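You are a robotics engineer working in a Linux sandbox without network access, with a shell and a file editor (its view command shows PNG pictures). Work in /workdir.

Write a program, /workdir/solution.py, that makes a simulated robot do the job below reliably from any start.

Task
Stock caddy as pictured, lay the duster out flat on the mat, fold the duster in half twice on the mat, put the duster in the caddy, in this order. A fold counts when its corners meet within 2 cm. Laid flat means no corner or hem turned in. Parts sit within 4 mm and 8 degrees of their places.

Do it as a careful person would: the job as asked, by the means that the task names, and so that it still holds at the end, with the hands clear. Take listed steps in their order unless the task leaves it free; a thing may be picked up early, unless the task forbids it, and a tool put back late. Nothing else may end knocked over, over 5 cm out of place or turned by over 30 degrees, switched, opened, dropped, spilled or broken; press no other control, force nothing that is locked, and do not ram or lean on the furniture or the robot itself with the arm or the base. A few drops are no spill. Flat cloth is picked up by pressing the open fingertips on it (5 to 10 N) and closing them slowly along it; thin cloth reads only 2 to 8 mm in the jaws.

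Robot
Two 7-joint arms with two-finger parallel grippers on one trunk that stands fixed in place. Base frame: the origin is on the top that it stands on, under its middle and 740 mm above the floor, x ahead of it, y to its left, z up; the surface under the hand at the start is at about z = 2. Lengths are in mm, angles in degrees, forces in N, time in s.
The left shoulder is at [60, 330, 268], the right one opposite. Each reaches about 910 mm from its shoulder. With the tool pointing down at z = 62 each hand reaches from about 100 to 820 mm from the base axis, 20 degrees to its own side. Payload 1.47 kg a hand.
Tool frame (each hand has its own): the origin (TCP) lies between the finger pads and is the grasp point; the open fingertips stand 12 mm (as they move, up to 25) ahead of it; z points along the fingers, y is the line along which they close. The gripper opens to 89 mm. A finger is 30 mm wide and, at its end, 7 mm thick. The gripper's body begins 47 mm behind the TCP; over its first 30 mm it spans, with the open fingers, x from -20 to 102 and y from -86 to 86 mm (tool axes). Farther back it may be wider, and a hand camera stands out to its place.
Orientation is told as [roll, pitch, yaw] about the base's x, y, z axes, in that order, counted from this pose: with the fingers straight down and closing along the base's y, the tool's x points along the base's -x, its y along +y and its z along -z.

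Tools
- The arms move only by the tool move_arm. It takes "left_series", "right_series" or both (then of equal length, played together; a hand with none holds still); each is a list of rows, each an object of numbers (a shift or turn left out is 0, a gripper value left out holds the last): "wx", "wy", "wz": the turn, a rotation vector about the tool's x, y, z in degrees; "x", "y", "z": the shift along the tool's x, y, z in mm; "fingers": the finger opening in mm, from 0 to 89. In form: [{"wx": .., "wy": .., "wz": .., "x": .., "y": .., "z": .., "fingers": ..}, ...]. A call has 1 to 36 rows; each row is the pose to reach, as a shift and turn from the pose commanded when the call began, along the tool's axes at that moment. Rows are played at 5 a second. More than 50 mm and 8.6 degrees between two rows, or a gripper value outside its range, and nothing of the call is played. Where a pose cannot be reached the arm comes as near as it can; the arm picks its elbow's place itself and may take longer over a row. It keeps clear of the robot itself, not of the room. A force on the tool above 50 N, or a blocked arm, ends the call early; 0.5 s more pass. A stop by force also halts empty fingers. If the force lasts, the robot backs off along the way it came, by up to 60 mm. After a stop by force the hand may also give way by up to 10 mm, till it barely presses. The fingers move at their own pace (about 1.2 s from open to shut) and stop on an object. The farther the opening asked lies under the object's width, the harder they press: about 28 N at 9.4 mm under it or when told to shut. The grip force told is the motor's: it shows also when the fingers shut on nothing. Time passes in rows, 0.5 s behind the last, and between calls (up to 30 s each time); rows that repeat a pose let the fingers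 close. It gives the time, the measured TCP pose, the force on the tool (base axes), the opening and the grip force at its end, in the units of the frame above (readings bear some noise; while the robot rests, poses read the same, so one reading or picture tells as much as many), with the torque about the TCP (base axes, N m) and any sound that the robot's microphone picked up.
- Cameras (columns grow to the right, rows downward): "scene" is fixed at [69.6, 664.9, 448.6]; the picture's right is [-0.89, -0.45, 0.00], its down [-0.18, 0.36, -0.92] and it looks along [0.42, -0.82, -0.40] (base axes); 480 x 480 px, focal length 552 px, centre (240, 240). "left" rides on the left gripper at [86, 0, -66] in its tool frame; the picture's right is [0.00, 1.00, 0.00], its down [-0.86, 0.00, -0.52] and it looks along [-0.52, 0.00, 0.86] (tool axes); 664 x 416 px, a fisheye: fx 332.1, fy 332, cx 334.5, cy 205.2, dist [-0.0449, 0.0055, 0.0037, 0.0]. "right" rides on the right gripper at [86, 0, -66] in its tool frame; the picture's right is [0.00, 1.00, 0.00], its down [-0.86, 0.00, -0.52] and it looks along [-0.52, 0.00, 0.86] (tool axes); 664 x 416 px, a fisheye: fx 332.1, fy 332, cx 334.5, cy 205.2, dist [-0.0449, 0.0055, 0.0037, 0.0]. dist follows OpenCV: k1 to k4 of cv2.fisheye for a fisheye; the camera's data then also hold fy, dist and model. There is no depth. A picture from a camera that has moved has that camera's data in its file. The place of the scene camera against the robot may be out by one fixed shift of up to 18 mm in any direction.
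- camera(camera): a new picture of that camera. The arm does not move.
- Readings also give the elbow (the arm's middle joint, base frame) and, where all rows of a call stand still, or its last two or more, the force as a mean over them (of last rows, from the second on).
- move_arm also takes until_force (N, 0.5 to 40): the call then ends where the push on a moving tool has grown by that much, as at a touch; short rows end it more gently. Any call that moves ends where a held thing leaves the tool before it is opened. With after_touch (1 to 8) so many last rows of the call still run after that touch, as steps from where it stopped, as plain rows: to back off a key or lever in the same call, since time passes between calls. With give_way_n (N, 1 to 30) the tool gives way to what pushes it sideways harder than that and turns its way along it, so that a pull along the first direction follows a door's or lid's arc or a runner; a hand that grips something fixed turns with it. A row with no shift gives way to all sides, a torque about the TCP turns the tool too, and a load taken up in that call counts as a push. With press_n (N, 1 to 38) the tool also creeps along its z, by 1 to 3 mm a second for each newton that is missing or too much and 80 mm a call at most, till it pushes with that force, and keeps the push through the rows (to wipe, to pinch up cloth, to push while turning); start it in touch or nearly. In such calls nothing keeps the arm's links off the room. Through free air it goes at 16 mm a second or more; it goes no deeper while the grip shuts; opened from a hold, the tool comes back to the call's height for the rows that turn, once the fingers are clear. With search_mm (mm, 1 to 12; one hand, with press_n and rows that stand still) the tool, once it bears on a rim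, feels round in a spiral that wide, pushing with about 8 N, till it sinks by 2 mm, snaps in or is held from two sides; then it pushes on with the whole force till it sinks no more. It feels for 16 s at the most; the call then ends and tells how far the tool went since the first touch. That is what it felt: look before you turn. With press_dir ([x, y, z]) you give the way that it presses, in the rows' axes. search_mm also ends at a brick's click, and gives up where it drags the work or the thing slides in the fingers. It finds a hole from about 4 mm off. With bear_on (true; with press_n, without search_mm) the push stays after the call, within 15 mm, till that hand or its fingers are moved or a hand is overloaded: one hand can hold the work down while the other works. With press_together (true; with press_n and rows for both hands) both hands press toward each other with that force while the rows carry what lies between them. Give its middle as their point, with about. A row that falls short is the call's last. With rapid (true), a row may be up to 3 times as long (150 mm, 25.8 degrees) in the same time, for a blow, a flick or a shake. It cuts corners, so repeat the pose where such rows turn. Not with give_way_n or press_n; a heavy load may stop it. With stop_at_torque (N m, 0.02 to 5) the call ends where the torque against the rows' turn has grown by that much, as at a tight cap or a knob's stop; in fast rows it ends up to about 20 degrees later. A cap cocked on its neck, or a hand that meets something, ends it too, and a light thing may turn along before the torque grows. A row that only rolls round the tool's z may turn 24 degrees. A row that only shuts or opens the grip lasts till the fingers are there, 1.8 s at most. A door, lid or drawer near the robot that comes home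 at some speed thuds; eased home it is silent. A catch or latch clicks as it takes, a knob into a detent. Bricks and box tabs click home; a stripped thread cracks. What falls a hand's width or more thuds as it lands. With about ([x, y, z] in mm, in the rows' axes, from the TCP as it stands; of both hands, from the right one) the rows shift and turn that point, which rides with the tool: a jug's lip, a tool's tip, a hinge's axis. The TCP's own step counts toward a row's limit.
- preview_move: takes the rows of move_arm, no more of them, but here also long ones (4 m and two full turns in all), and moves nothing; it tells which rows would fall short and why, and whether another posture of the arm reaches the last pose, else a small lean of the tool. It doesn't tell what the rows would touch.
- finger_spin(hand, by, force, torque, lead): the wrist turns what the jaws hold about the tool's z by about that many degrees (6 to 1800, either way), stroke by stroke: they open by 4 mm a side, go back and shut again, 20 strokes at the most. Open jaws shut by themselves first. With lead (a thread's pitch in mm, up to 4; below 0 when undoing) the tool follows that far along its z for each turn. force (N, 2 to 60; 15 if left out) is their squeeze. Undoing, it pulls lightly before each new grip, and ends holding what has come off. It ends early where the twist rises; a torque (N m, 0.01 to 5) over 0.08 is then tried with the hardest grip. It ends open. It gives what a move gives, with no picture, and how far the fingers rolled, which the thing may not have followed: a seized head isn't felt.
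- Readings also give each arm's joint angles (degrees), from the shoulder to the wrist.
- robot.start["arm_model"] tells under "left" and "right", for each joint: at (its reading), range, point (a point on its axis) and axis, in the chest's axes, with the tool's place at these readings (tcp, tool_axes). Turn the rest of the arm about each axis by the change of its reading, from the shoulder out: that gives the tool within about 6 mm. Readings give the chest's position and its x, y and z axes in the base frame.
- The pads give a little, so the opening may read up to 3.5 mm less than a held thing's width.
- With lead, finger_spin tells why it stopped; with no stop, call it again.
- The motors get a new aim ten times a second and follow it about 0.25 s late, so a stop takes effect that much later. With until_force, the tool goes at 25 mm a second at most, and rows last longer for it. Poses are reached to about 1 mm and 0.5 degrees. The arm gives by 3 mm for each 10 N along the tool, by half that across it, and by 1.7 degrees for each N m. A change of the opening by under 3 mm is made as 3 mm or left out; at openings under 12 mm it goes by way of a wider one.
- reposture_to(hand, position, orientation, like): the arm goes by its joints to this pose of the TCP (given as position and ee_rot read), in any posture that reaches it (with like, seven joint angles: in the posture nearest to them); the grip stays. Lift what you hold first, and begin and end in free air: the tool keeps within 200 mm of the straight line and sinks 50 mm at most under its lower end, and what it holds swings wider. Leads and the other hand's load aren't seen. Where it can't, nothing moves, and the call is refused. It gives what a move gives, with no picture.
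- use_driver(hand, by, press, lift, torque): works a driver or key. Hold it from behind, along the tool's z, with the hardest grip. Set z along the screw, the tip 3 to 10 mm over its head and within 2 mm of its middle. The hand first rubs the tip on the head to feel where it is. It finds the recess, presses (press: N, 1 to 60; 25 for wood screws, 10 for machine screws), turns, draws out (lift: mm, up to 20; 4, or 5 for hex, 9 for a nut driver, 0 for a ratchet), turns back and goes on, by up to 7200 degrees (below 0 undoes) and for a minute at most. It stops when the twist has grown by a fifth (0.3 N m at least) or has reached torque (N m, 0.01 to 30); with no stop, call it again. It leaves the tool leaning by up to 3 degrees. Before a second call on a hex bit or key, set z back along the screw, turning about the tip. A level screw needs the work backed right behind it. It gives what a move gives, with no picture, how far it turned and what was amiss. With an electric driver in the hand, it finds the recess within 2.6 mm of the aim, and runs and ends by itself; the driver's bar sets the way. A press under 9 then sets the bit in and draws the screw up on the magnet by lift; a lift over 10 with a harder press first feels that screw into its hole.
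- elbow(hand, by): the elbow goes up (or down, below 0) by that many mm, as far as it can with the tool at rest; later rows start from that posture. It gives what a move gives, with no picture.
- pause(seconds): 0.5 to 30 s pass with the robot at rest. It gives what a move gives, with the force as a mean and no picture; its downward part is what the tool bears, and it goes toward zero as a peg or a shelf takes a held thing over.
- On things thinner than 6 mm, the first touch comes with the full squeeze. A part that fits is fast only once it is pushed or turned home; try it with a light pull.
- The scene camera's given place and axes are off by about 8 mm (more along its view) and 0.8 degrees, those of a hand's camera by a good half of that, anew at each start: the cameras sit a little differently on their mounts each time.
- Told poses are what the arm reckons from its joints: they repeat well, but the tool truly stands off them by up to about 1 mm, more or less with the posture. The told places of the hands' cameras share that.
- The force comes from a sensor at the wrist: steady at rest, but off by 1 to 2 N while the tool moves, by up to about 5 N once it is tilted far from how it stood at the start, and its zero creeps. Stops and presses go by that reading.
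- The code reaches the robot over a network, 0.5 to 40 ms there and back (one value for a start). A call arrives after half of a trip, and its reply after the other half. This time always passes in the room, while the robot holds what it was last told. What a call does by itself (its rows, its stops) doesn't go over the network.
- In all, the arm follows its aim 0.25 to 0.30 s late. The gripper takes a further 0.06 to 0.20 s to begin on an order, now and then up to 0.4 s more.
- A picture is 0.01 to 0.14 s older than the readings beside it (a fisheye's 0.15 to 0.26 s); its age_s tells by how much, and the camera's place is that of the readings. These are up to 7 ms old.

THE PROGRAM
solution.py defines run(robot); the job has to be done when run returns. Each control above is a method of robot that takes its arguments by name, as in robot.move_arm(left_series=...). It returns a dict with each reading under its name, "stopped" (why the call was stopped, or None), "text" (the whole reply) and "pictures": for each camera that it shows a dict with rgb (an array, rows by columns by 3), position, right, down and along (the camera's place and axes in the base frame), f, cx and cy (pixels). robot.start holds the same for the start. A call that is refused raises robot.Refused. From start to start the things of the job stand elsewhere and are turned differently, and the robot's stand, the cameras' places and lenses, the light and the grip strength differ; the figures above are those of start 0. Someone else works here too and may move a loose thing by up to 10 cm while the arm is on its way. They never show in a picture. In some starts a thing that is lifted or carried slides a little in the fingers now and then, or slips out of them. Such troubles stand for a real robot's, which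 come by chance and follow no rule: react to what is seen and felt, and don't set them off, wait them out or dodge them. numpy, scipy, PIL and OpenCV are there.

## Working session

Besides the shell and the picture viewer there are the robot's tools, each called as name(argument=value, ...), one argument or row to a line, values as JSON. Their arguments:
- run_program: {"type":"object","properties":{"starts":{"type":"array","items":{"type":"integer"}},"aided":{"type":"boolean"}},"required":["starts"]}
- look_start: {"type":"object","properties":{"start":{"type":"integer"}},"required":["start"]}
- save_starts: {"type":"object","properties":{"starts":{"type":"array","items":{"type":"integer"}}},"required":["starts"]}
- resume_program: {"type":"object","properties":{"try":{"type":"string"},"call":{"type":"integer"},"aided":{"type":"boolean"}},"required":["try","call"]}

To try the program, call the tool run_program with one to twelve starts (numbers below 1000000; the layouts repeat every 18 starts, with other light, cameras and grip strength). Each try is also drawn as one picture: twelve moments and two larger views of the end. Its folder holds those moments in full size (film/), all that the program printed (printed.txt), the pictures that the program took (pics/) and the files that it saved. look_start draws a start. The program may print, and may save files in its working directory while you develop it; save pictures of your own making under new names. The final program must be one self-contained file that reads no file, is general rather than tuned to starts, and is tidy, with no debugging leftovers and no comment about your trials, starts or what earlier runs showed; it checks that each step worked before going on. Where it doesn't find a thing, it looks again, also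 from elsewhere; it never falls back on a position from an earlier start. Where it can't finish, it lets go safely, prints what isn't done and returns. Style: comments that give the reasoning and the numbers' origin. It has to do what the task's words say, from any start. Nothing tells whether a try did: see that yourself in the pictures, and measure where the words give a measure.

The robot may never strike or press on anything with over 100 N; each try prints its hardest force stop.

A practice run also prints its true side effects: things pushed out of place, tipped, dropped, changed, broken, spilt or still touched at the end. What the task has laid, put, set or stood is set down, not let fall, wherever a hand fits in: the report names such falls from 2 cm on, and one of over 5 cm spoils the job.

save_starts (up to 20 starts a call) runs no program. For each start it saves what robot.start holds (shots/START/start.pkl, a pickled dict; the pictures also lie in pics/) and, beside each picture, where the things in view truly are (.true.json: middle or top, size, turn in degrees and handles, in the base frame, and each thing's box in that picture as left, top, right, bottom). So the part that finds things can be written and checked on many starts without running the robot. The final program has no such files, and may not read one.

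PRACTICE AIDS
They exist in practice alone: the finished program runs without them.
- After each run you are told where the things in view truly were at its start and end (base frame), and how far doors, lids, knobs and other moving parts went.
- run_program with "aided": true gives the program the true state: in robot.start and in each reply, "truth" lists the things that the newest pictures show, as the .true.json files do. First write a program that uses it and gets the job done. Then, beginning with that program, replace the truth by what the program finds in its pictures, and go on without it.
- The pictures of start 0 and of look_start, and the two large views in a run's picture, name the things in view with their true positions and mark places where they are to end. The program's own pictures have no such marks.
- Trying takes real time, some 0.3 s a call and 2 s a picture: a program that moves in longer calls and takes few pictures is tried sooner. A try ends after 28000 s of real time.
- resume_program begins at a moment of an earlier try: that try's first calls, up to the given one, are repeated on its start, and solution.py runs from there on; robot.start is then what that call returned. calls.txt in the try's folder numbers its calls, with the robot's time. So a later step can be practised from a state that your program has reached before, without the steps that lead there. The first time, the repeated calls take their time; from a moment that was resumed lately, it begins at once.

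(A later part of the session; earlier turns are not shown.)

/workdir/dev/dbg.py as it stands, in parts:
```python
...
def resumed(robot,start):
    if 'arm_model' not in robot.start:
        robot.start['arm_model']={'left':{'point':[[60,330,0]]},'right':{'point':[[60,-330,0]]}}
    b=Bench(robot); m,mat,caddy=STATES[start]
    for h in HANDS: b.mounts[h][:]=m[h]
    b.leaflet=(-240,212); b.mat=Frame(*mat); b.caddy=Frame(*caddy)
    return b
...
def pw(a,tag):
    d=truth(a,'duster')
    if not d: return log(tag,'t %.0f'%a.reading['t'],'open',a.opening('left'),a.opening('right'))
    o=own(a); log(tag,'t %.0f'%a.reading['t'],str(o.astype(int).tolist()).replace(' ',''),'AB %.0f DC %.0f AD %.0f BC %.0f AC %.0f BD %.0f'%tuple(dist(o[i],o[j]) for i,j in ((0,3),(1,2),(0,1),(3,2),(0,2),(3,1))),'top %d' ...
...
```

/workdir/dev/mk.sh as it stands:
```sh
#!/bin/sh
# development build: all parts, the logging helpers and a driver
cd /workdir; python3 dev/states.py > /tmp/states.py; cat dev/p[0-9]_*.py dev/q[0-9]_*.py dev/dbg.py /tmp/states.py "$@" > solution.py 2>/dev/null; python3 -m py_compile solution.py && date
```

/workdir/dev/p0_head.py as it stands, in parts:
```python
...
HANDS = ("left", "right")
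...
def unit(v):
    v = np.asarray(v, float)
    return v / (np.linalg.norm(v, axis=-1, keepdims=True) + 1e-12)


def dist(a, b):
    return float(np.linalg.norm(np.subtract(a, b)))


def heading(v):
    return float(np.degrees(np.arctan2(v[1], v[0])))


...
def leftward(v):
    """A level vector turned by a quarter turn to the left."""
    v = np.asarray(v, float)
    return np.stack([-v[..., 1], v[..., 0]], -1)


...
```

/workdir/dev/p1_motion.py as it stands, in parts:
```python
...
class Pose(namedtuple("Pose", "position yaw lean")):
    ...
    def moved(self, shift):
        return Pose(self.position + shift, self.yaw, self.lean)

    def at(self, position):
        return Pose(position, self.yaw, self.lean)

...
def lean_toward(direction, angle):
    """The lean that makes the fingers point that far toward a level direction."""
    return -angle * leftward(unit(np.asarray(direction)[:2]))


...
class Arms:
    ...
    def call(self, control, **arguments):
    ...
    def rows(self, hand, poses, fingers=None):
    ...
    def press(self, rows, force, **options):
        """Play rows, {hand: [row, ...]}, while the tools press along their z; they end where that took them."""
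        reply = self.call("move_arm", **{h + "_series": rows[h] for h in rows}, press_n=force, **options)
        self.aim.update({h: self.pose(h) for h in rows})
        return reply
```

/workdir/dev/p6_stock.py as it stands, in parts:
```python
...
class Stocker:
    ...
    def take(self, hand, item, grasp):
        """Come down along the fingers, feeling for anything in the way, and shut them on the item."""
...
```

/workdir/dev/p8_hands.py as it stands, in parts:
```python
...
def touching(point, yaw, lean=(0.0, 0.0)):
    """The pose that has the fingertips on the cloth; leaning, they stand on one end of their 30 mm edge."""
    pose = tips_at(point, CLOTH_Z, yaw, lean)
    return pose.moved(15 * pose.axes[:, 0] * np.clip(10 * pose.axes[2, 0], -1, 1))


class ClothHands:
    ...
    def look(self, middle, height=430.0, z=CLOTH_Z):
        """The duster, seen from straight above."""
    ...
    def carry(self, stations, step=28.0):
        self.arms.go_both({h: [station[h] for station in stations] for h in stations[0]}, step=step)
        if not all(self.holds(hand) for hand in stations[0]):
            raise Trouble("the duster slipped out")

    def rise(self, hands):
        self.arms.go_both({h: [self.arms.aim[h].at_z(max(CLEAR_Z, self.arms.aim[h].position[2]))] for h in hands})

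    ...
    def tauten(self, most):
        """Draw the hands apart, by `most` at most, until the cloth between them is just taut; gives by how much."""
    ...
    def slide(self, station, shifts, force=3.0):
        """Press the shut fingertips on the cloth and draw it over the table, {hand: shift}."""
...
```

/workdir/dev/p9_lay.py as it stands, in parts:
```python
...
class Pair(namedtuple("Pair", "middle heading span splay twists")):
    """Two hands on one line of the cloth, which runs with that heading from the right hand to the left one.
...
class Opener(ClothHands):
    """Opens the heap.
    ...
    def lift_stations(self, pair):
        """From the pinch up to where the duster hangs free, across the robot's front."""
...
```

```bash
cd /workdir; cat dev/p0_head.py dev/p1_motion.py dev/p5_bench.py; cat dev/d3.py dev/states.py; cat start0/pics/000_scene.true.json 2>/dev/null | head -50
```

```text
"""Stock the cleaning caddy, lay the duster flat, fold it twice and put it in the caddy.

Lengths are in mm, angles in degrees, forces in N, all in the base frame.
"""
from collections import namedtuple
from functools import partial
from itertools import permutations, product

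import cv2
import numpy as np
from scipy import ndimage
from scipy.optimize import least_squares, minimize
from scipy.spatial.transform import Rotation

HANDS = ("left", "right")
UP = np.array([0.0, 0.0, 1.0])


class Trouble(Exception):
    """A step that did not work out."""


def other(hand):
    return "left" if hand == "right" else "right"


def unit(v):
    v = np.asarray(v, float)
    return v / (np.linalg.norm(v, axis=-1, keepdims=True) + 1e-12)


def dist(a, b):
    return float(np.linalg.norm(np.subtract(a, b)))


def heading(v):
    return float(np.degrees(np.arctan2(v[1], v[0])))


def bearing(angle):
    """The level unit vector with that heading."""
    return np.array([np.cos(np.radians(angle)), np.sin(np.radians(angle))])


def leftward(v):
    """A level vector turned by a quarter turn to the left."""
    v = np.asarray(v, float)
    return np.stack([-v[..., 1], v[..., 0]], -1)


def wrap(angle, about=0.0, period=360.0):
    return about + (angle - about + period / 2) % period - period / 2


def at_height(xy, z):
    xy = np.asarray(xy, float)[..., :2]
    return np.concatenate([xy, np.broadcast_to(z, xy.shape[:-1])[..., None]], -1)


def turn(vector):
    """The rotation matrix of a rotation vector in degrees."""
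    return Rotation.from_rotvec(np.asarray(vector, float), degrees=True).as_matrix()


# ---------------------------------------------------------------------------------------------
# Poses and motion
# ---------------------------------------------------------------------------------------------

TOOL_DOWN = np.diag([-1.0, 1.0, -1.0])    # the tool's axes at roll = pitch = yaw = 0
CAMERA_AT = np.array([86.0, 0.0, -66.0])  # a hand camera in its tool frame
CAMERA_TILT = 31.0                        # it looks this far across the tool's z
ROW_TURN = 8.0                            # a row may turn 8.6 degrees
WRIST_RANGE = 165.0                       # the last joint ends at 175 degrees
OPEN = 89.0
# From the arm model: the sixth joint lies 247 mm behind the TCP and 76 mm aside, toward the base,
# and the elbow's range lets it be 139 to 648 mm from the shoulder.
WRIST_BEHIND, WRIST_OFFSET, STRETCH = 247.0, 76.0, (135.0, 640.0)
SHOULDER_Z, UPPER_ARM, FOREARM = 268.0, 298.0, 351.0


class Pose(namedtuple("Pose", "position yaw lean")):
    """A tool pose: fingers down, turned by yaw, then leant by a level rotation vector."""

    def __new__(cls, position, yaw, lean=(0.0, 0.0)):
        return super().__new__(cls, np.array(position, float), float(yaw), np.array(lean, float))

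    @property
    def axes(self):
        return turn([*self.lean, 0.0]) @ turn([0.0, 0.0, self.yaw]) @ TOOL_DOWN

    @classmethod
    def from_axes(cls, position, axes):
        pivot = np.cross(-UP, axes[:, 2])
        angle = np.degrees(np.arctan2(np.linalg.norm(pivot), -axes[2, 2]))
        lean = angle * unit(pivot)
        return cls(position, heading(-(turn(-lean) @ axes)[:, 0]), lean[:2])

    def moved(self, shift):
        return Pose(self.position + shift, self.yaw, self.lean)

    def at(self, position):
        return Pose(position, self.yaw, self.lean)

    def at_z(self, z):
        return self.at(at_height(self.position, z))

    def toward(self, other, share):
        return Pose(*(a + share * (b - a) for a, b in zip(self, other)))


def lean_toward(direction, angle):
    """The lean that makes the fingers point that far toward a level direction."""
    return -angle * leftward(unit(np.asarray(direction)[:2]))


def camera_pose(camera, yaw, tilt=CAMERA_TILT):
    """The tool pose that puts its camera at a point; with the full tilt it looks straight down."""
    pose = Pose(camera, yaw, lean_toward(bearing(yaw), -tilt))
    return pose.moved(-pose.axes @ CAMERA_AT)


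def tip_reach(opening):
    """How far the fingertips stand ahead of the TCP: 12 when open, 25 when shut, along an arc."""
    return float(np.interp(opening, [0, 20, 40, 60, 75, 89], [25.0, 24.5, 23.0, 20.0, 16.5, 12.0]))


class Arms:
    """Both arms, driven by absolute poses; keeps the newest readings."""

    def __init__(self, robot):
        self.robot = robot
        self.reading = dict(robot.start)
        self.stopped = None
        self.base = {h: np.array(robot.start["arm_model"][h]["point"][0][:2]) for h in HANDS}
        self.aim = {h: self.pose(h) for h in HANDS}  # the pose last commanded, which rows count from

    def call(self, control, **arguments):
        try:
            reply = getattr(self.robot, control)(**arguments)
        except self.robot.Refused as why:
            raise Trouble(f"{control} was refused: {why}") from None
        self.reading.update(reply)
        self.stopped = reply["stopped"]
        return reply

    def opening(self, hand):
        return self.reading[hand + "_opening"]

    def squeeze(self, hand):
        return self.reading[hand + "_finger_force"]

    def force(self, hand):
        return np.array(self.reading[hand + "_force"])

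    def torque(self, hand):
        return np.array(self.reading[hand + "_ft_torque"])

    def radius(self, hand, point):
        return dist(point[:2], self.base[hand])

    def mid_yaw(self, hand, point):
        """The yaw that has the last joint in mid-range: the camera faces away from the arm's base."""
        return heading(point[:2] - self.base[hand]) + (180.0 if hand == "left" else -180.0)

    def wrist(self, hand, point, yaw):
        """About how far from its middle the last joint stands at such a pose."""
        return abs(wrap(yaw - self.mid_yaw(hand, np.asarray(point))))

    def stretch(self, hand, pose):
        """How far the upright arm's sixth joint is from its shoulder."""
        flange = pose.position - WRIST_BEHIND * pose.axes[:, 2]
        return float(np.hypot(self.radius(hand, flange) - WRIST_OFFSET, flange[2] - SHOULDER_Z))

    def ease(self, hand, pose):
        """How far a pose is from the limits of the upright arm, in mm or degrees; below 0 it is beyond one."""
        flange, stretch = pose.position - WRIST_BEHIND * pose.axes[:, 2], self.stretch(hand, pose)
        return min(self.radius(hand, flange) - 160, stretch - STRETCH[0], STRETCH[1] - stretch,
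                   WRIST_RANGE - self.wrist(hand, flange, pose.yaw))

    def drawn_in(self, hand, pose):
        """The pose, moved toward the arm's base as far as it takes to reach it at its height."""
        inward = at_height(unit(self.base[hand] - pose.position[:2]), 0.0)
        while self.stretch(hand, pose) > STRETCH[1] and self.radius(hand, pose.position) > 400:
            pose = pose.moved(3 * inward)
        return pose

    def spheres(self, hand, pose):
        """Middles and radii of spheres round the upright arm; the joints' housings stand out sideways."""
        shoulder = at_height(self.base[hand], SHOULDER_Z)
        flange = pose.position - WRIST_BEHIND * pose.axes[:, 2]
        outward = at_height(unit((flange - shoulder)[:2]), 0.0)
        wrist = flange - WRIST_OFFSET * unit(outward - pose.axes[:, 2] * (outward @ pose.axes[:, 2]))
        stretch, line = dist(wrist, shoulder), unit(wrist - shoulder)
        along = np.clip((stretch ** 2 + UPPER_ARM ** 2 - FOREARM ** 2) / (2 * stretch), -UPPER_ARM, UPPER_ARM)
        elbow = shoulder + along * line + np.sqrt(UPPER_ARM ** 2 - along ** 2) * np.cross(line, np.cross(UP, outward))
        middles = [*np.linspace(shoulder, shoulder - UP * 200, 3), *np.linspace(shoulder, elbow, 4)[1:],
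                   *np.linspace(elbow, wrist, 5)[1:], *np.linspace(flange, pose.position, 4),
                   *(pose.position + pose.axes @ part for part in (CAMERA_AT, (0, 45, -50), (0, -45, -50)))]
        return np.array(middles), np.array([140, 65, 65, 100, 100, 110, 70, 70, 70, 90, 55, 55, 55, 30, 35, 40, 40])

    def gap(self, **poses):
        """The room between the arms, with the hands at these poses or else where they are."""
        (a, ra), (b, rb) = (self.spheres(h, poses.get(h, self.aim[h])) for h in HANDS)
        return float((np.linalg.norm(a[:, None] - b, axis=2) - ra[:, None] - rb).min())

    def pose(self, hand):
        """The measured pose. Its yaw counts whole turns, so that no move winds past the wrist's stop."""
        axes = Rotation.from_euler("xyz", self.reading[hand + "_ee_rot"], degrees=True).as_matrix()
        pose = Pose.from_axes(self.reading[hand + "_position"], axes @ TOOL_DOWN)
        joint = self.reading[hand + "_joint angles"][6] * (1 if hand == "left" else -1)
        return Pose(pose.position, wrap(pose.yaw, self.mid_yaw(hand, pose.position) + joint), pose.lean)

    def unwound(self, hand, pose):
        return Pose(pose.position, wrap(pose.yaw, self.mid_yaw(hand, pose.position)), pose.lean)

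    def rows(self, hand, poses, fingers=None):
        now = self.aim[hand]
        back = now.axes.T
        rows = []
        for pose in poses:
            shift = back @ (pose.position - now.position)
            twist = Rotation.from_matrix(back @ pose.axes).as_rotvec(degrees=True)
            row = dict(zip(("x", "y", "z", "wx", "wy", "wz"), map(float, (*shift, *twist))))
            rows.append(row if fingers is None else dict(row, fingers=float(fingers)))
        return rows

    def follow(self, paths, step=45.0, fingers=None, **options):
        """Move through way poses, {hand: [pose, ...]}, `step` mm a row; two hands keep in step."""
        tracks = {h: [self.aim[h]] for h in paths}
        for goals in zip(*paths.values()):
            legs = {h: (tracks[h][-1], self.unwound(h, goal)) for h, goal in zip(paths, goals)}
            count = int(np.ceil(max(max(
                dist(a.position, b.position) / step,
                np.hypot(b.yaw - a.yaw, dist(a.lean, b.lean) * 1.1) / ROW_TURN, 0.01)
                for a, b in legs.values())))
            for h, (a, b) in legs.items():
                tracks[h] += [a.toward(b, k / count) for k in range(1, count + 1)]
        tracks = {h: track[1:] for h, track in tracks.items()}
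        while True:
            # A call has 36 rows at most, and its turn must stay under half a revolution.
            count = min(36, *(len(track) for track in tracks.values()))
            while any(abs(track[count - 1].yaw - track[0].yaw) > 150 for track in tracks.values()):
                count -= 1
            series = {h + "_series": self.rows(h, track[:count], fingers) for h, track in tracks.items()}
            self.call("move_arm", **series, **options)
            ends = {h: track[count - 1] for h, track in tracks.items()}
            tracks = {h: track[count:] for h, track in tracks.items()}
            self.track_aims(ends)
            if self.stopped or any(self.missed(h, end) for h, end in ends.items()):
                return False
            if not any(tracks.values()):
                return True

    def track_aims(self, goals):
        """The arm ends up to 1 mm beside its aim, at random; so trust the goal, unless it gave up on it."""
        for hand, goal in goals.items():
            now = self.pose(hand)
            goal = Pose(goal.position, wrap(goal.yaw, now.yaw), goal.lean)
            off = self.stopped or dist(now.position, goal.position) > 4 or self.missed(hand, goal)
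            self.aim[hand] = goal.toward(now, 1.0 if off else 0.2)

    def missed(self, hand, goal):
        now = self.pose(hand)
        twist = np.degrees(Rotation.from_matrix(now.axes.T @ goal.axes).magnitude())
        return dist(now.position, goal.position) > 8 or twist > 4

    def go(self, hand, *poses, **options):
        self.go_both({hand: poses}, **options)

    def go_both(self, paths, **options):
        if not self.follow(paths, **options):
            raise Trouble(f"{' and '.join(paths)} hand did not arrive: {self.stopped or 'out of reach'}")

    def can_reach(self, hand, *poses):
        """Ask the robot whether the way through these poses is open to the arm."""
        track = [self.aim[hand]]
        for pose in poses:
            a, b = track[-1], self.unwound(hand, pose)
            count = int(abs(b.yaw - a.yaw) // 60) + 1
            track += [a.toward(b, k / count) for k in range(1, count + 1)]
        reply = self.robot.preview_move(**{hand + "_series": self.rows(hand, track[1:])})
        return "fall short" not in reply["text"]

    def square_up(self, hand, tolerance=30.0):
        """Undo the elbow's drift, which brings joints to their stops and swings the wrist toward the other arm."""
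        joints, pose = self.reading[hand + "_joint angles"], self.aim[hand]
        if max(abs(joints[2]), abs(joints[4])) > tolerance:
            side = 1 if hand == "left" else -1
            upright = [-side * heading(pose.position[:2] - self.base[hand]), 0.0, 0.0, joints[3], 0.0, joints[5],
                       side * (pose.yaw - self.mid_yaw(hand, pose.position))]
            angles = Rotation.from_matrix(pose.axes @ TOOL_DOWN).as_euler("xyz", degrees=True)
            t=self.reading['t']  #DBG
            try:
                self.call("reposture_to", hand=hand, position=pose.position.tolist(), orientation=angles.tolist(),
                          like=[float(angle) for angle in upright])
            except Trouble as why:
                log(why)  #DBG
                return
            show(self,hand,'squared from %s in %.1f'%(np.round(joints),self.reading['t']-t))  #DBG
            self.track_aims({hand: pose})

    def set_fingers(self, hands, opening, **options):
        self.call("move_arm", **{h + "_series": [{"fingers": float(opening)}] for h in hands}, **options)

    def press(self, rows, force, **options):
        """Play rows, {hand: [row, ...]}, while the tools press along their z; they end where that took them."""
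        reply = self.call("move_arm", **{h + "_series": rows[h] for h in rows}, press_n=force, **options)
        self.aim.update({h: self.pose(h) for h in rows})
        return reply


# ---------------------------------------------------------------------------------------------
# The workbench: looking round, and keeping clear of what stands there
# ---------------------------------------------------------------------------------------------

# The leaflet stands behind the mat and the wall behind that; figures in the mat's frame, measured
# in pictures, with 8 mm to spare.
LEAFLET_FOOT, LEAFLET_LEAN, LEAFLET_TOP, LEAFLET_WIDTH = 192.0, 0.5, 270.0, 436.0
WALL = 390.0
MAST_RADIUS, ARM_RADIUS = 85.0, 100.0  # with the distance that the robot keeps from itself
NEAREST, FARTHEST = 185.0, 700.0       # the reach from an arm's base with the fingers down
TRAVEL_Z = 300.0                       # a TCP this high has the whole hand above the leaflet


def hand_points(pose, opening):
    """Points on the outside of a hand: fingers, linkage, body, camera and wrist."""
    tip, half = tip_reach(opening), opening / 2
    slabs = [((-15, 0, 15), half, tip), ((-15, 0, 15), half + 8, tip), ((-15, 0, 15), half + 14, tip - 18),
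             ((-18, 0, 18), half + 28, tip - 38), ((-20, 20), half + 42, -47), ((-42, 42), 55, -77),
             ((70, 102), 25, -47), ((115,), 25, -90), ((-45, 45), 35, -200)]
    local = np.array([[x, side * y, z] for xs, y, z in slabs for x in xs for side in (-1, 1)])
    return pose.position + local @ pose.axes.T


def room_from(points, item, foot, axis):
    """How far points are from an item, taken as a cylinder."""
    along = (points - foot) @ axis
    aside = np.linalg.norm(points - foot - along[:, None] * axis, axis=1) - item.width / 2
    return float(np.max([aside, along - item.height, -along], axis=0).min())


def find_leaflet(view, mat):
    """Between which y of the mat's frame the leaflet stands, by the two green caddies in its lower row."""
    z, y = np.meshgrid(np.arange(0.0, 140.0, 2.0), np.arange(-400.0, 350.0, 2.0), indexing="ij")
    face = at_height(mat.world(np.stack([LEAFLET_FOOT + 8 + LEAFLET_LEAN * z, y], -1)), z)
    places = sorted(y[patch].mean() for patch in patches(view.sample(caddy_mask(view), face) > 0.5, 700))
    if len(places) != 2 or abs(places[1] - places[0] - 200) > 30:
        return -LEAFLET_WIDTH / 2 - 60, LEAFLET_WIDTH / 2 + 10  # anywhere behind the mat
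    middle = places[1] - 102.0
    return middle - LEAFLET_WIDTH / 2, middle + LEAFLET_WIDTH / 2


class Bench:
    """What the robot knows of its workbench, and its means of looking at it."""

    def __init__(self, robot):
        self.arms = Arms(robot)
        self.mounts = {h: np.zeros(6) for h in HANDS}
        self.mat = self.caddy = self.leaflet = None

    def look(self, *hands):
        """New views. A picture is up to 0.26 s older than its pose, so the arms come to rest first."""
        self.arms.call("pause", seconds=0.5)
        views = [View(self.arms.robot.camera(camera=h)["pictures"][h], self.mounts[h], self.arms.opening(h))
                 for h in hands]
        return views[0] if len(views) == 1 else views

    def room(self, points):
        """How far points are from the wall, the leaflet, the mast and the arms' columns."""
        x, y = self.mat.local(points).T
        z = points[:, 2]
        leaflet = np.max([0.9 * (LEAFLET_FOOT + LEAFLET_LEAN * z - x), z - LEAFLET_TOP,
                          self.leaflet[0] - y, y - self.leaflet[1]], axis=0)
        columns = [np.linalg.norm(points[:, :2] - base, axis=1) - ARM_RADIUS for base in self.arms.base.values()]
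        return float(np.min([WALL - x, leaflet, np.linalg.norm(points[:, :2], axis=1) - MAST_RADIUS, *columns]))

    def transit_height(self, hand, goal, least=160.0):
        """The lowest height from which the hand's way to a goal passes the leaflet."""
        now, goal = self.arms.aim[hand], self.arms.unwound(hand, goal)
        for height in np.arange(least, TRAVEL_Z + 30, 20.0):
            way = [now.toward(goal, share).at_z(height) for share in np.linspace(0, 1, 15)]
            room = [self.room(hand_points(pose, OPEN)) for pose in way]
            if min(room) >= min(20.0, room[0], room[-1]):
                return height
        return TRAVEL_Z + 30

    def travel(self, hand, goal, height, **options):
        """Up to a height, across, and down to the goal; the way across bends round the arm's base."""
        arms = self.arms
        for last_try in (False, True):
            now = arms.aim[hand]
            start, end = (arms.drawn_in(hand, pose.at_z(max(height, pose.position[2])))
                          for pose in (now, arms.unwound(hand, goal)))
            half = start.toward(end, 0.5)
            short = min(280.0, max(arms.radius(hand, pose.position) for pose in (start, end))) - arms.radius(hand, half.position)
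            half = half.moved(at_height(max(short, 0.0) * unit(half.position[:2] - arms.base[hand]), 0.0))
            # At full stretch the hand first rises as straight as it can, and comes down the same way.
            up, down = (arms.drawn_in(hand, low.at_z((low.position[2] + high.position[2]) / 2))
                        for low, high in ((now, start), (goal, end)))
            if arms.follow({hand: [up, start, half, end, down, goal]}, **options):
                return
            if arms.stopped or last_try:
                raise Trouble(f"the {hand} hand did not arrive: {arms.stopped or 'out of reach'}")
            show(arms,hand,'SHORT of %s'%(goal,))  #DBG
            arms.square_up(hand, tolerance=5.0)

    def move(self, hand, goal, least=160.0, **options):
        self.travel(hand, goal, self.transit_height(hand, goal, least), **options)

    def parking(self, hand):
        """A pose out of the other hand's way."""
        side = 1 if hand == "left" else -1
        return Pose([360.0, 480.0 * side, TRAVEL_Z + 30], 150.0 * side)

    def park(self, hand):
        goal = self.parking(hand)
        if dist(self.arms.aim[hand].position, goal.position) > 10:
            self.travel(hand, goal._replace(yaw=self.arms.aim[hand].yaw) if self.arms.wrist(
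                hand, goal.position, self.arms.aim[hand].yaw) < 140 else goal, 200.0)

    def relocate_caddy(self):
        """Find the caddy again by its outline, from above; it may have been moved, but hardly turned round."""
        for yaw, aside in ((-270, (0, 0)), (-180, (40, 100)), (-90, (40, -100))):
            eye = at_height(self.caddy.world(np.add(CADDY_MIDDLE, aside)), 400.0)
            goal = camera_pose(eye, yaw, 15.0)
            outward = unit(goal.position[:2] - self.arms.base["right"])
            goal = goal.moved(at_height(outward * max(260 - self.arms.radius("right", goal.position), 0), 0.0))
            self.move("right", goal, TRAVEL_Z)
            view = self.look("right")
            caddy = caddy_by_outline(view, self.caddy)
            log('relocate',caddy and np.array(caddy)-self.caddy)  #DBG
            if caddy:
                self.caddy = caddy
                return view
        raise Trouble("the caddy was not found again")

    def survey(self):
        """Find the mat and the caddy and calibrate both cameras; gives the left camera's views."""
        arms = self.arms
        arms.go_both({h: [arms.aim[h].at_z(max(arms.aim[h].position[2], TRAVEL_Z + 30))] for h in HANDS}, fingers=OPEN)
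        mat = caddy = None
        for place, yaw in (((380, -310, 520), -90), ((380, -400, 500), -100), ((420, -220, 520), -120)):
            arms.go_both({"left": [camera_pose((400, 150, 480), 90)], "right": [camera_pose(place, yaw)]})
            left, right = ([view] for view in self.look(*HANDS))
            mat, caddy = mat or find_mat(right[0]), caddy or find_caddy(right[0])
            if mat and caddy:
                break
        else:
            raise Trouble("the mat and the caddy were not found")
        # Different yaws, heights and tilts separate the mount's six figures from one another.
        for yaw, tilt, height, aside in ((180, 20, 300, (60, 230)), (270, 8, 360, (20, 330)), (270, 25, 250, (0, 200))):
            holes = at_height(caddy.world((0, 0)), height - 30)
            over_holes = camera_pose(holes + at_height(bearing(-yaw) * (tilt - CAMERA_TILT) * 3, 0.0), -yaw, tilt)
            arms.go_both({"left": [camera_pose(at_height(mat.world(aside), height + 50), yaw, tilt)],
                          "right": [over_holes]})
            for views, view in zip((left, right), self.look(*HANDS)):
                views.append(view)
        self.mat, self.caddy = calibrate(self.mounts["right"], mat, right, caddy, right[1:])
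        calibrate(self.mounts["left"], self.mat, left, self.caddy)  # by the mat alone
        self.leaflet = find_leaflet(right[0], self.mat)
        return left


def lay_to(f,sheet,way,inset=22):
    """pinch the two corners of the hem on that side and bring them to z=32 at the lay's end"""
    a=f.arms; cs=sorted(sheet.corners[:4],key=lambda c:-way*c.point[0])[:2]; cs.sort(key=lambda c:c.point[1])
    line=unit(cs[1].point-cs[0].point); inn=way*leftward(line)
    p=[cs[0].point+22*line+inset*inn,cs[1].point-22*line+inset*inn]
    pair=Pair((p[0]+p[1])/2,heading(line),dist(*p),0,{'left':0.,'right':0.})
    st=f.lift_stations(pair); f.take(st[0],sheet.middle); f.carry(st[1:]); span=pair.span-14; span+=f.tauten(40)
    P=Pair(np.array([470. if way>0 else 190.,-60]),90.,span,0,pair.twists)
    f.carry([P.at(300,(-way*250,0)),P.at(262,(-way*245,0))]); f.carry([P.at(32,(-way*10,0)),P.at(32,(way*14,0))])
    return P
def drive(robot):
    b=resumed(robot,11); a=b.arms; f=Opener(b)
    s=f.look(np.array([280.,-19]))
    c=min(s.corners[:4],key=lambda c:c.point[1]-c.point[0]); p=s.inside(c.point,25)
    f.slide({'right':touching(p,-180)},{'right':np.array([85.,-100])})
    s=f.look(np.array([350.,-110]))
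    for k,way in enumerate((-1,1,-1)):
        P=lay_to(f,s,way,(22,22,45)[k]); fw=lean_toward((way,0),(20,0,15)[k])
        f.carry([P.at(30,(way*14,0),fw)],step=8); pw(a,'over'); b.look('left')
        f.carry([P.at(19,(way*12,0),fw),P.at(12,(way*2,0),fw)],step=4); pw(a,'down'); b.look('left')
        a.set_fingers(HANDS,30); pw(a,'open'); b.look('left')
        if k:
            a.go_both({h:[p] for h,p in P.at(7,(way*2,0)).items()},step=4); a.press({h:[{'z':0.}]*3 for h in HANDS},3.); pw(a,'pressed'); 
            a.press({h:a.rows(h,[a.aim[h].moved([way*x,0,0]) for x in (7,14,21,21)],44) for h in HANDS},3.); pw(a,'spread'); b.look('left')
        f.rise(HANDS)
        s=f.look(P.middle-[way*120,0])
import glob,pickle
S={0:({'left':[4.2,-1.46,1.71,-.18,.27,.17],'right':[7.41,3.21,3.9,-.55,-.43,.15]},(347,-150,0),(410,-484,0))}
for f in sorted(glob.glob('/workdir/runs/*/state.pkl')):
    st=int(f.split('start')[1].split('/')[0])
    if st==0: continue
    m,a,c=pickle.load(open(f,'rb'))
    S[st]=({h:[round(float(x),3) for x in v] for h,v in m.items()},tuple(round(float(x),2) for x in a),tuple(round(float(x),2) for x in c))
print('STATES =',S)
```

View /workdir/start0/pics/000_scene.png

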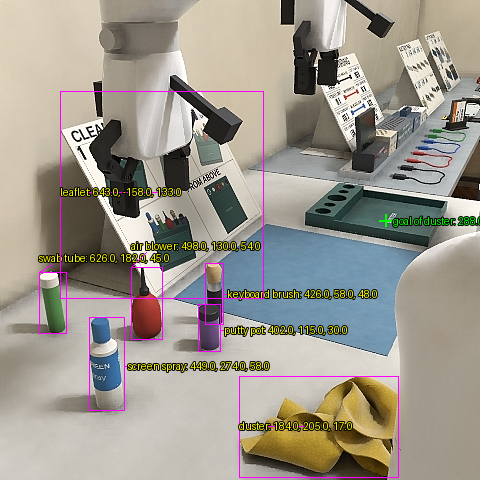

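```bash
cd /workdir; cat > dev/d3.py <<'E'
def lay_to(f,sheet,way,inset,end,y=-50):
    a=f.arms; b=f.bench; cs=sorted(sheet.corners[:4],key=lambda c:-way*c.point[0])[:2]; cs.sort(key=lambda c:c.point[1])
    line=unit(cs[1].point-cs[0].point); inn=way*leftward(line)
    p=[cs[0].point+22*line+inset*inn,cs[1].point-22*line+inset*inn]
    pair=Pair((p[0]+p[1])/2,heading(line),dist(*p),0,{'left':0.,'right':0.})
    st=f.lift_stations(pair); f.take(st[0],sheet.middle); f.carry(st[1:]); span=pair.span-14; span+=f.tauten(40)
    P=Pair(np.array([end,y]),90.,span,0,pair.twists)
    hang,flap=276-inset-9,inset-9
    back,fwd=lean_toward((-way,0),20),lean_toward((way,0),15)
    f.carry([P.at(hang+40,(-way*300,0),back)]); a.call('pause',seconds=0.7)
    f.carry([P.at(hang+5,(-way*295,0),back),P.at(flap+16,(-way*(295-(hang-flap-11)),0),back),P.at(flap+12,(0,0),fwd)])
    pw(a,'over'); b.look('left')
    f.carry([P.at(flap+4,(0,0),fwd),P.at(9,(-way*flap,0))],step=6); pw(a,'down'); b.look('left')
    a.press({h:[{'fingers':x} for x in (0.,0.,36.)] for h in HANDS},3.); pw(a,'spread'); b.look('left')
    a.press({h:a.rows(h,[a.aim[h].moved([way*x,0,0]) for x in [*np.linspace(0,flap+25,7)[1:],flap+25]]) for h in HANDS},3.); pw(a,'slid'); b.look('left')
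    f.rise(HANDS)
    return f.look(P.middle-[way*(130-inset),0])
def drive(robot):
    b=resumed(robot,11); a=b.arms; f=Opener(b)
    s=f.look(np.array([280.,-19]))
    for way,inset,end in ((1,45,470.),(-1,22,200.),(1,68,450.)):
        s=lay_to(f,s,way,inset,end)
E
sh dev/mk.sh dev/d3.py
```

```text
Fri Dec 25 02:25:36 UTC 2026
```

resume_program(
  try="049_start11",
  call=229,
  aided=true,
)

```text
start 11: the program ran to its end; ended at 652 s after 113 calls; force stops 0; side effects: none; picture: runs/052_start11/film.png
truly, at the start (base frame, mm): screen spray middle [361.0, 156.0, 58.0], turned 170.0 degrees; swab tube middle [501.0, 218.0, 45.0], turned -132.0 degrees; air blower middle [475.0, 103.0, 54.0], turned -172.0 degrees; keyboard brush middle [462.0, 329.0, 48.0], turned 70.0 degrees; putty pot middle [610.0, 136.0, 30.0], turned -42.0 degrees; duster middle [212.0, 166.0, 19.0], its own corners [[318.0, 201.0, 17.0], [274.0, 137.0, 19.0], [102.0, 106.0, 1.0], [194.0, 235.0, 1.0]], 24% lying open; mat top [347.0, -150.0, 2.0], turned -90.0 degrees; caddy top [288.0, -475.0, 4.0], turned -90.0 degrees; leaflet middle [637.0, -175.0, 133.0], turned -89.0 degrees; red t-shirt middle [348.0, 587.0, 30.0], its own corners (two of the hem, then the upper outer ends) [[313.0, 598.0, 2.0], [323.0, 656.0, 2.0], [304.0, 619.0, 23.0], [383.0, 587.0, 2.0]], the middle of its top edge [381.0, 651.0, 2.0], 21% lying open
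truly, at the end (base frame, mm): screen spray middle [415.0, -386.0, 62.0], turned 136.0 degrees; swab tube middle [414.0, -429.0, 49.0], turned -157.0 degrees; air blower middle [415.0, -479.0, 58.0], turned 119.0 degrees; keyboard brush middle [413.0, -526.0, 52.0], turned 40.0 degrees; putty pot middle [414.0, -568.0, 34.0], turned -69.0 degrees; duster middle [435.0, -43.0, 5.0], its own corners [[345.0, 103.0, 1.0], [513.0, 87.0, 1.0], [513.0, -181.0, 3.0], [322.0, -173.0, 2.0]], 66% lying open; mat top [347.0, -150.0, 2.0], turned -90.0 degrees; caddy top [288.0, -475.0, 4.0], turned -90.0 degrees; caddy middle [317.0, -475.0, 15.0], turned -90.0 degrees; leaflet middle [637.0, -175.0, 133.0], turned -89.0 degrees; black plug middle [339.0, -779.0, 6.0], turned -90.0 degrees
```

```bash
cd /workdir; cat runs/052_start11/log.txt | cut -c1-260; ls runs/052_start11/pics | grep png; cat dev/mont.py
```

```text
[   6] LOOK 0.84 t 444 [[184,123,1],[403,116,2],[404,-152,5],[183,-151,2]] AB 274 DC 268 AD 219 BC 221 AC 352 BD 346 top 13 0.87 open 88.9 40.0
[   6]     [([402, 112], 0.3, 2, 230, 253), ([402, -152], 0.4, 1, 253, 233), ([161, 118], 0.4, 1, 263, 229), ([156, -155], 1.1, 2, 234, 263)]
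[  12] squared from [ 85.  -8. -46. 145.  -9.  41. -44.] in 1.7 t=449.7 left [358.2, 90.5, 109.5] [0.0, 0.1, 89.9] F [0.0, 0.0, 0.6] open 29.5 0.1 q [39, -5, -1, 144, 0, 40, -51] 
[  43]   level l-0.1 r-1.0 l0.2 r-0.8 l0.1 r0.5
[  82] pinched [1.1, 3.6] t 476 [[197,125,1],[389,121,6],[379,-154,15],[191,-149,2]] AB 274 DC 275 AD 192 BC 189 AC 333 BD 335 top 15 0.82 open 1.1 2.2
[  88] released t 477 [[197,124,1],[405,118,6],[382,-156,11],[191,-149,2]] AB 273 DC 275 AD 208 BC 191 AC 336 BD 342 top 18 0.84 open 40.0 2.2
[ 113]   level l-0.1
[ 150] pinched [4.0] t 498 [[212,130,1],[394,116,3],[382,-156,12],[190,-143,2]] AB 274 DC 272 AD 183 BC 193 AC 333 BD 330 top 17 0.8 open 2.2 2.2
[ 196]   taut 207 + 29 of 40 tension 1.2 (-0.0) True
[ 240] over t 512 [[284,119,1],[485,93,8],[474,-180,13],[260,-156,2]] AB 276 DC 273 AD 203 BC 216 AC 354 BD 336 top 60 0.77 open 2.2 1.4
[ 254] down t 516 [[284,119,1],[474,94,1],[469,-178,3],[260,-156,2]] AB 276 DC 272 AD 192 BC 210 AC 350 BD 329 top 22 0.74 open 2.2 2.2
[ 266] spread t 519 [[284,119,1],[476,95,1],[485,-173,4],[260,-156,2]] AB 276 DC 268 AD 193 BC 226 AC 355 BD 331 top 23 0.76 open 36.0 35.6
[ 278] slid t 522 [[304,124,1],[529,88,2],[535,-166,6],[271,-151,2]] AB 277 DC 254 AD 228 BC 264 AC 371 BD 352 top 30 0.85 open 36.4 36.0
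[ 295] LOOK 0.80 t 532 [[304,124,1],[528,88,1],[535,-166,2],[271,-151,2]] AB 277 DC 254 AD 227 BC 264 AC 371 BD 351 top 30 0.85 open 88.9 36.0
[ 295]     [([305, 118], 0.3, 1, 261, 176), ([527, 84], 0.7, 1, 42, 120), ([273, -148], 0.8, 0, 222, 259), ([533, -164], 1.4, 0, 128, 33)]
[ 323]   level l-0.3 r-0.6 l-0.5 r-0.4
[ 356] pinched [4.0, 2.5] t 559 [[313,123,1],[528,87,1],[527,-169,4],[280,-151,2]] AB 276 DC 256 AD 218 BC 248 AC 362 BD 344 top 29 0.81 open 2.5 2.5
[ 383]   taut 212 + 18 of 40 tension 1.6 (0.1) True
[ 416] over t 573 [[191,89,12],[427,86,2],[429,-187,5],[188,-188,16]] AB 277 DC 273 AD 236 BC 241 AC 365 BD 364 top 37 0.86 open 2.5 2.5
[ 428] down t 576 [[200,88,1],[425,88,2],[428,-186,5],[198,-187,2]] AB 275 DC 274 AD 225 BC 230 AC 356 BD 357 top 25 0.82 open 2.5 2.5
[ 438] spread t 579 [[185,87,1],[424,88,2],[428,-186,5],[181,-184,3]] AB 271 DC 274 AD 239 BC 247 AC 366 BD 365 top 29 0.86 open 36.4 36.4
[ 447] slid t 582 [[154,77,0],[422,88,2],[427,-186,5],[160,-177,1]] AB 254 DC 274 AD 268 BC 267 AC 379 BD 373 top 29 0.9 open 36.4 36.4
[ 463] LOOK 0.86 t 592 [[158,79,1],[422,88,2],[426,-186,5],[158,-178,1]] AB 257 DC 274 AD 264 BC 268 AC 377 BD 375 top 29 0.9 open 88.9 36.4
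[ 463]     [([421, 83], 0.5, 1, 236, 257), ([425, -185], 0.6, 0, 258, 239), ([161, -177], 1.6, 1, 257, 60), ([162, 75], 2.1, 1, 39, 29)]
[ 473] squared from [ 98. -36. -69. 150. -43.  53. 151.] in 2.1 t=602.2 right [356.9, -164.4, 109.7] [0.2, 0.0, 90.8] F [1.1, 0.6, 0.2] open 30.2 0.1 q [27, -13, 1, 152, 0, 41, 117] 
[ 490]   level l-0.4 r-0.3
[ 511] pinched [2.5, 2.5] t 617 [[169,83,1],[408,87,2],[413,-185,5],[172,-182,2]] AB 265 DC 272 AD 239 BC 241 AC 362 BD 358 top 25 0.82 open 2.5 2.5
[ 534]   taut 212 + 19 of 40 tension 1.6 (0.0) True
[ 566] over t 631 [[287,90,1],[469,87,19],[463,-186,20],[287,-185,2]] AB 275 DC 273 AD 183 BC 177 AC 328 BD 328 top 82 0.66 open 2.5 2.5
[ 584] down t 636 [[286,91,1],[443,89,2],[447,-183,11],[287,-185,2]] AB 276 DC 272 AD 157 BC 160 AC 318 BD 315 top 22 0.6 open 2.5 2.5
[ 606] spread t 638 [[286,91,1],[451,87,1],[461,-178,3],[287,-185,2]] AB 276 DC 265 AD 165 BC 174 AC 321 BD 318 top 18 0.62 open 36.4 36.4
[ 620] slid t 641 [[345,103,1],[514,84,3],[521,-177,5],[322,-173,2]] AB 277 DC 261 AD 170 BC 199 AC 331 BD 321 top 20 0.67 open 36.4 36.4
[ 640] LOOK 0.62 t 652 [[345,103,1],[513,87,1],[513,-181,3],[322,-173,2]] AB 277 DC 268 AD 169 BC 191 AC 330 BD 323 top 19 0.66 open 88.9 36.4
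[ 640]     [([346, 98], 0.6, 1, 260, 156), ([323, -172], 0.6, 1, 181, 261), ([511, 82], 0.8, 1, 154, 252), ([511, -178], 1.8, 0, 253, 179)]
272_left.png
275_left.png
307_left.png
310_left.png
313_left.png
316_left.png
322_left.png
342_left.png
345_left.png
348_left.png
351_left.png
357_left.png
377_left.png
380_left.png
383_left.png
386_left.png
391_left.png
import sys,cv2,numpy as np
# mont.py out rowwidth scale files... : packs pictures in rows
out=sys.argv[1]; nc=int(sys.argv[2]); sc=float(sys.argv[3]); fs=sys.argv[4:]
ims=[]
for f in fs:
    im=cv2.imread(f); im=cv2.resize(im,None,fx=sc,fy=sc,interpolation=cv2.INTER_AREA if sc<1 else cv2.INTER_CUBIC)
    if 'runs' in f: cv2.putText(im,f.split('/')[-1][:-4],(3,14),0,.5,(0,0,255),1)
    ims.append(im)
rows=[ims[k:k+nc] for k in range(0,len(ims),nc)]
W=max(sum(i.shape[1] for i in r) for r in rows); M=np.zeros((sum(max(i.shape[0] for i in r) for r in rows),W,3),np.uint8); y=0
for r in rows:
    x=0
    for i in r: M[y:y+i.shape[0],x:x+i.shape[1]]=i; x+=i.shape[1]
    y+=max(i.shape[0] for i in r)
cv2.imwrite(out,M)
```

```bash
cd /workdir; P=runs/052_start11/pics; python3 dev/mont.py v/a.png 5 0.6 $P/{307,310,313,316,322,342,345,348,351,357,377,380,383,386,391}_left.png
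```

```text
(no output)
```

View /workdir/v/a.png

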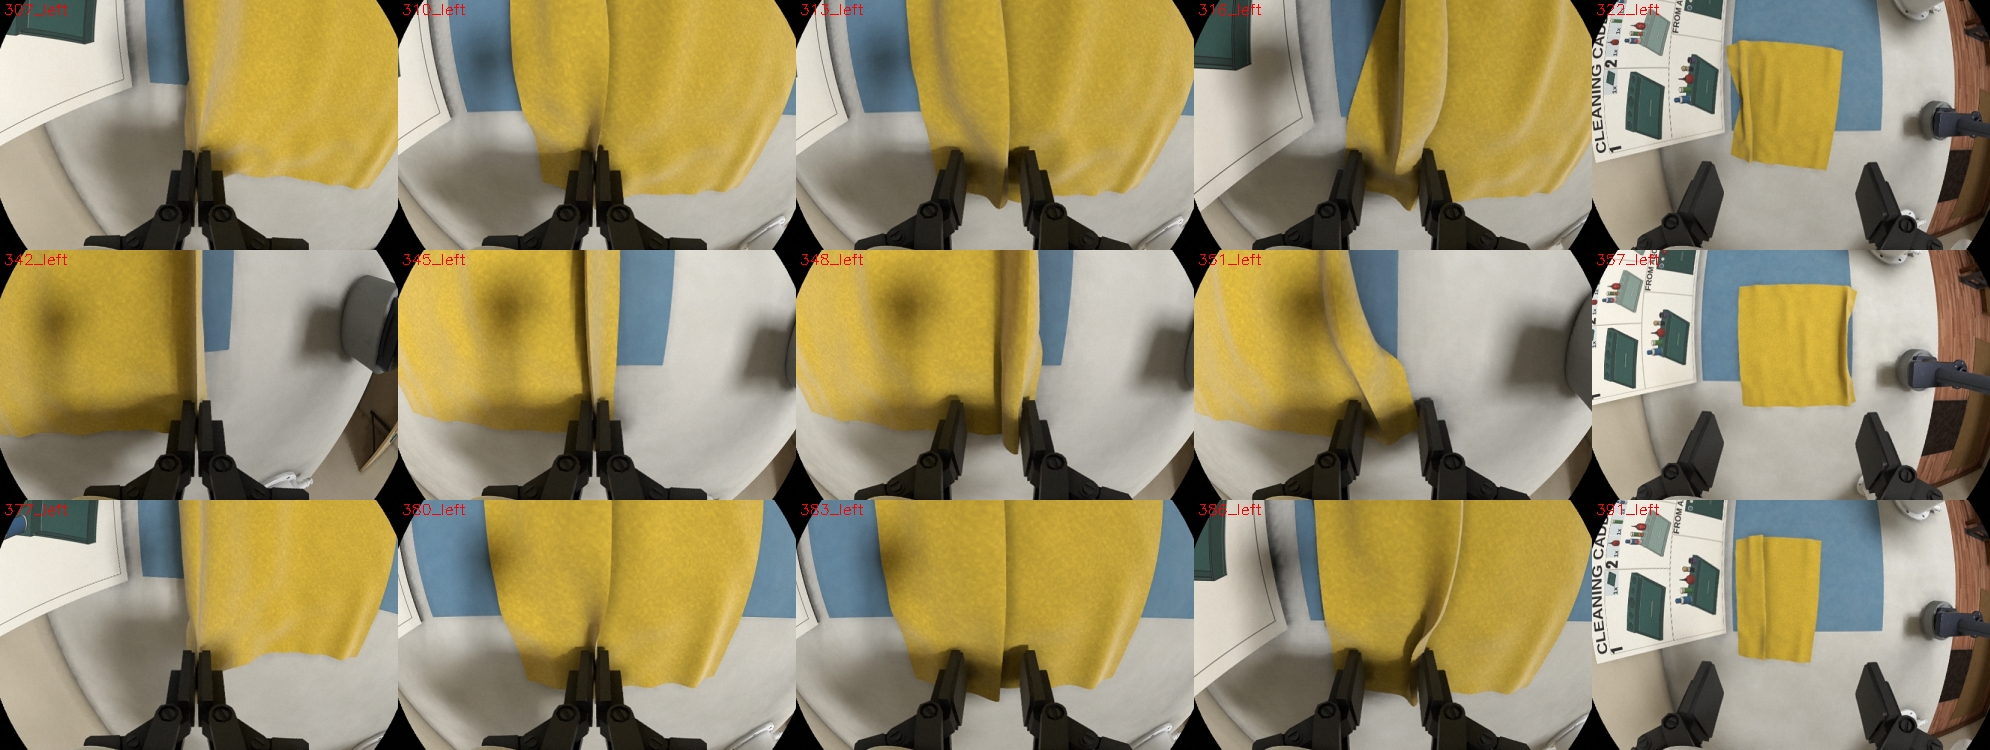

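```bash
cd /workdir; cat > dev/d3.py <<'E'
def lay_to(f,sheet,way,inset,end,y=-50):
    a=f.arms; b=f.bench; cs=sorted(sheet.corners[:4],key=lambda c:-way*c.point[0])[:2]; cs.sort(key=lambda c:c.point[1])
    line=unit(cs[1].point-cs[0].point); inn=way*leftward(line)
    p=[cs[0].point+22*line+inset*inn,cs[1].point-22*line+inset*inn]
    pair=Pair((p[0]+p[1])/2,heading(line),dist(*p),0,{'left':0.,'right':0.})
    st=f.lift_stations(pair); f.take(st[0],sheet.middle); f.carry(st[1:]); span=pair.span-14; span+=f.tauten(40)
    P=Pair(np.array([end,y]),90.,span,0,pair.twists)
    hang,flap=276-inset-9,inset-9
    back,fwd=lean_toward((-way,0),20),lean_toward((way,0),15)
    f.carry([P.at(hang+40,(-way*300,0),back)]); a.call('pause',seconds=0.7)
    f.carry([P.at(hang+5,(-way*295,0),back),P.at(flap+16,(-way*(295-(hang-flap-11)),0),back),P.at(flap+12,(0,0),fwd)])
    f.carry([P.at(flap+4,(0,0),fwd),P.at(9,(-way*flap,0))],step=6); pw(a,'down')
    a.press({h:[{'fingers':x} for x in (0.,0.,40.)] for h in HANDS},3.); pw(a,'spread'); b.look('left')
    f.rise(HANDS)
    return f.look(P.middle-[way*(130-inset),0])
def stretch(f,sheet,way,far):
    a=f.arms; cs=sorted(sheet.corners[:4],key=lambda c:-way*c.point[0])[:2]; cs.sort(key=lambda c:c.point[1])
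    line=unit(cs[1].point-cs[0].point); inn=way*leftward(line); gap=(275+10-dist(cs[0].point,cs[1].point))/2
    st={'right':touching(cs[0].point+14*line+6*inn,heading(line)),'left':touching(cs[1].point-14*line+6*inn,heading(line))}
    f.slide(st,{'right':-far*inn-gap*line,'left':-far*inn+gap*line})
    return f.look(sheet.middle-far/2*inn)
def drive(robot):
    b=resumed(robot,11); a=b.arms; f=Opener(b)
    s=f.look(np.array([290.,-50]))
    s=stretch(f,s,-1,25)
    s=lay_to(f,s,1,22,450.)
    s=stretch(f,s,1,60)
E
sh dev/mk.sh dev/d3.py; grep -n "^ *35[5-9]" runs/052_start11/calls.txt | cut -c1-100
```

```text
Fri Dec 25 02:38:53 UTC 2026
```

resume_program(
  try="052_start11",
  call=357,
  aided=true,
)

```text
refused: call: 1 to 342 in that try
```

```bash
cd /workdir; grep -n camera runs/052_start11/calls.txt | tail -18 | cut -c1-100
```

```text
202:202 375.4 s camera
229:229 441.5 s camera
232:232 444.4 s camera
262:262 513.4 s camera
265:265 517.0 s camera
268:268 519.9 s camera
271:271 523.0 s camera
276:276 532.3 s camera
295:295 574.5 s camera
298:298 577.1 s camera
301:301 580.0 s camera
304:304 583.3 s camera
309:309 592.6 s camera
328:328 631.9 s camera
331:331 636.6 s camera
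334:334 639.4 s camera
337:337 642.5 s camera
342:342 652.0 s camera
```

resume_program(
  try="052_start11",
  call=309,
  aided=true,
)

```text
start 11: the program ran to its end; ended at 711 s after 56 calls; force stops 0; side effects: none; picture: runs/053_start11/film.png
truly, at the start (base frame, mm): screen spray middle [361.0, 156.0, 58.0], turned 170.0 degrees; swab tube middle [501.0, 218.0, 45.0], turned -132.0 degrees; air blower middle [475.0, 103.0, 54.0], turned -172.0 degrees; keyboard brush middle [462.0, 329.0, 48.0], turned 70.0 degrees; putty pot middle [610.0, 136.0, 30.0], turned -42.0 degrees; duster middle [212.0, 166.0, 19.0], its own corners [[318.0, 201.0, 17.0], [274.0, 137.0, 19.0], [102.0, 106.0, 1.0], [194.0, 235.0, 1.0]], 24% lying open; mat top [347.0, -150.0, 2.0], turned -90.0 degrees; caddy top [288.0, -475.0, 4.0], turned -90.0 degrees; leaflet middle [637.0, -175.0, 133.0], turned -89.0 degrees; red t-shirt middle [348.0, 587.0, 30.0], its own corners (two of the hem, then the upper outer ends) [[313.0, 598.0, 2.0], [323.0, 656.0, 2.0], [304.0, 619.0, 23.0], [383.0, 587.0, 2.0]], the middle of its top edge [381.0, 651.0, 2.0], 21% lying open
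truly, at the end (base frame, mm): screen spray middle [415.0, -386.0, 62.0], turned 136.0 degrees; swab tube middle [414.0, -429.0, 49.0], turned -157.0 degrees; air blower middle [415.0, -479.0, 58.0], turned 119.0 degrees; keyboard brush middle [413.0, -526.0, 52.0], turned 40.0 degrees; putty pot middle [414.0, -568.0, 34.0], turned -69.0 degrees; duster middle [391.0, -44.0, 3.0], its own corners [[247.0, 87.0, 1.0], [517.0, 103.0, 2.0], [537.0, -175.0, 1.0], [261.0, -190.0, 2.0]], 100% lying open; mat top [347.0, -150.0, 2.0], turned -90.0 degrees; caddy top [288.0, -475.0, 4.0], turned -90.0 degrees; caddy middle [317.0, -475.0, 15.0], turned -90.0 degrees; leaflet middle [646.0, -176.0, 133.0], turned -89.0 degrees; black plug middle [339.0, -779.0, 6.0], turned -90.0 degrees
```

```bash
cd /workdir; cat runs/053_start11/log.txt | cut -c1-260; P=runs/053_start11/pics; python3 dev/mont.py v/a.png 3 0.9 $(ls $P/*.png | tail -5)
```

```text
[ 699] LOOK 0.86 t 596 [[158,79,1],[422,88,2],[426,-186,5],[158,-178,1]] AB 257 DC 274 AD 264 BC 268 AC 377 BD 375 top 29 0.9 open 88.9 36.4
[ 699]     [([424, -187], 0.5, 1, 258, 238), ([421, 84], 0.5, 2, 234, 259), ([161, -177], 1.6, 0, 28, 202), ([161, 76], 1.9, 2, 199, 252)]
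[ 765] slid None t 614 [[151,85,1],[422,88,2],[426,-186,5],[154,-181,1]] AB 266 DC 274 AD 271 BC 272 AC 386 BD 380 top 21 0.93 open 0.0 0.0
[ 795] LOOK 0.89 t 624 [[155,85,1],[422,88,2],[425,-186,5],[155,-180,1]] AB 265 DC 274 AD 267 BC 270 AC 383 BD 378 top 25 0.93 open 88.9 0.0
[ 795]     [([421, 84], 0.6, 2, 252, 259), ([424, -186], 0.7, 1, 260, 255), ([157, -179], 0.9, 1, 257, 200), ([157, 81], 1.3, 2, 254, 253)]
[ 816] squared from [107. -34. -80. 142. -43.  53. 147.] in 2.5 t=633.7 right [401.4, -164.6, 109.8] [0.0, -0.1, 90.7] F [1.0, 0.7, 0.2] open 29.9 0.0 q [22, -6, 3, 145, 0, 40, 114] 
[ 856]   level l-0.5 r-0.6 l-0.1 r-0.4
[ 927] pinched [3.6, 2.5] t 654 [[165,87,1],[413,86,1],[412,-185,3],[168,-183,3]] AB 270 DC 271 AD 248 BC 244 AC 367 BD 364 top 20 0.87 open 2.5 2.5
[ 972]   taut 213 + 18 of 40 tension 0.6 (-0.0) True
[1049] down t 670 [[219,89,1],[449,90,1],[450,-186,8],[221,-188,2]] AB 277 DC 276 AD 230 BC 229 AC 359 BD 360 top 22 0.84 open 2.5 2.5
[1060] spread t 672 [[219,89,1],[451,92,3],[468,-182,3],[221,-188,2]] AB 277 DC 275 AD 232 BC 247 AC 368 BD 362 top 30 0.87 open 40.3 40.3
[1089] LOOK 0.86 t 682 [[219,89,1],[463,92,2],[480,-179,2],[221,-188,2]] AB 277 DC 272 AD 244 BC 259 AC 374 BD 370 top 26 0.9 open 88.6 40.3
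[1089]     [([223, -187], 0.5, 1, 241, 260), ([462, 88], 0.7, 2, 90, 256), ([222, 83], 0.9, 1, 258, 151), ([478, -179], 1.3, 1, 258, 243)]
[1163] slid None t 701 [[247,87,1],[522,103,2],[537,-177,1],[261,-190,2]] AB 277 DC 280 AD 275 BC 276 AC 392 BD 392 top 7 1.0 open 0.0 0.0
[1189] LOOK 0.95 t 711 [[247,87,1],[517,103,2],[537,-175,1],[261,-190,2]] AB 277 DC 279 AD 270 BC 276 AC 391 BD 389 top 9 1.0 open 88.9 0.0
[1189]     [([263, -188], 0.3, 1, 260, 261), ([516, 98], 0.4, 1, 257, 263), ([535, -175], 0.4, 1, 263, 260), ([250, 82], 0.9, 1, 260, 256)]
```

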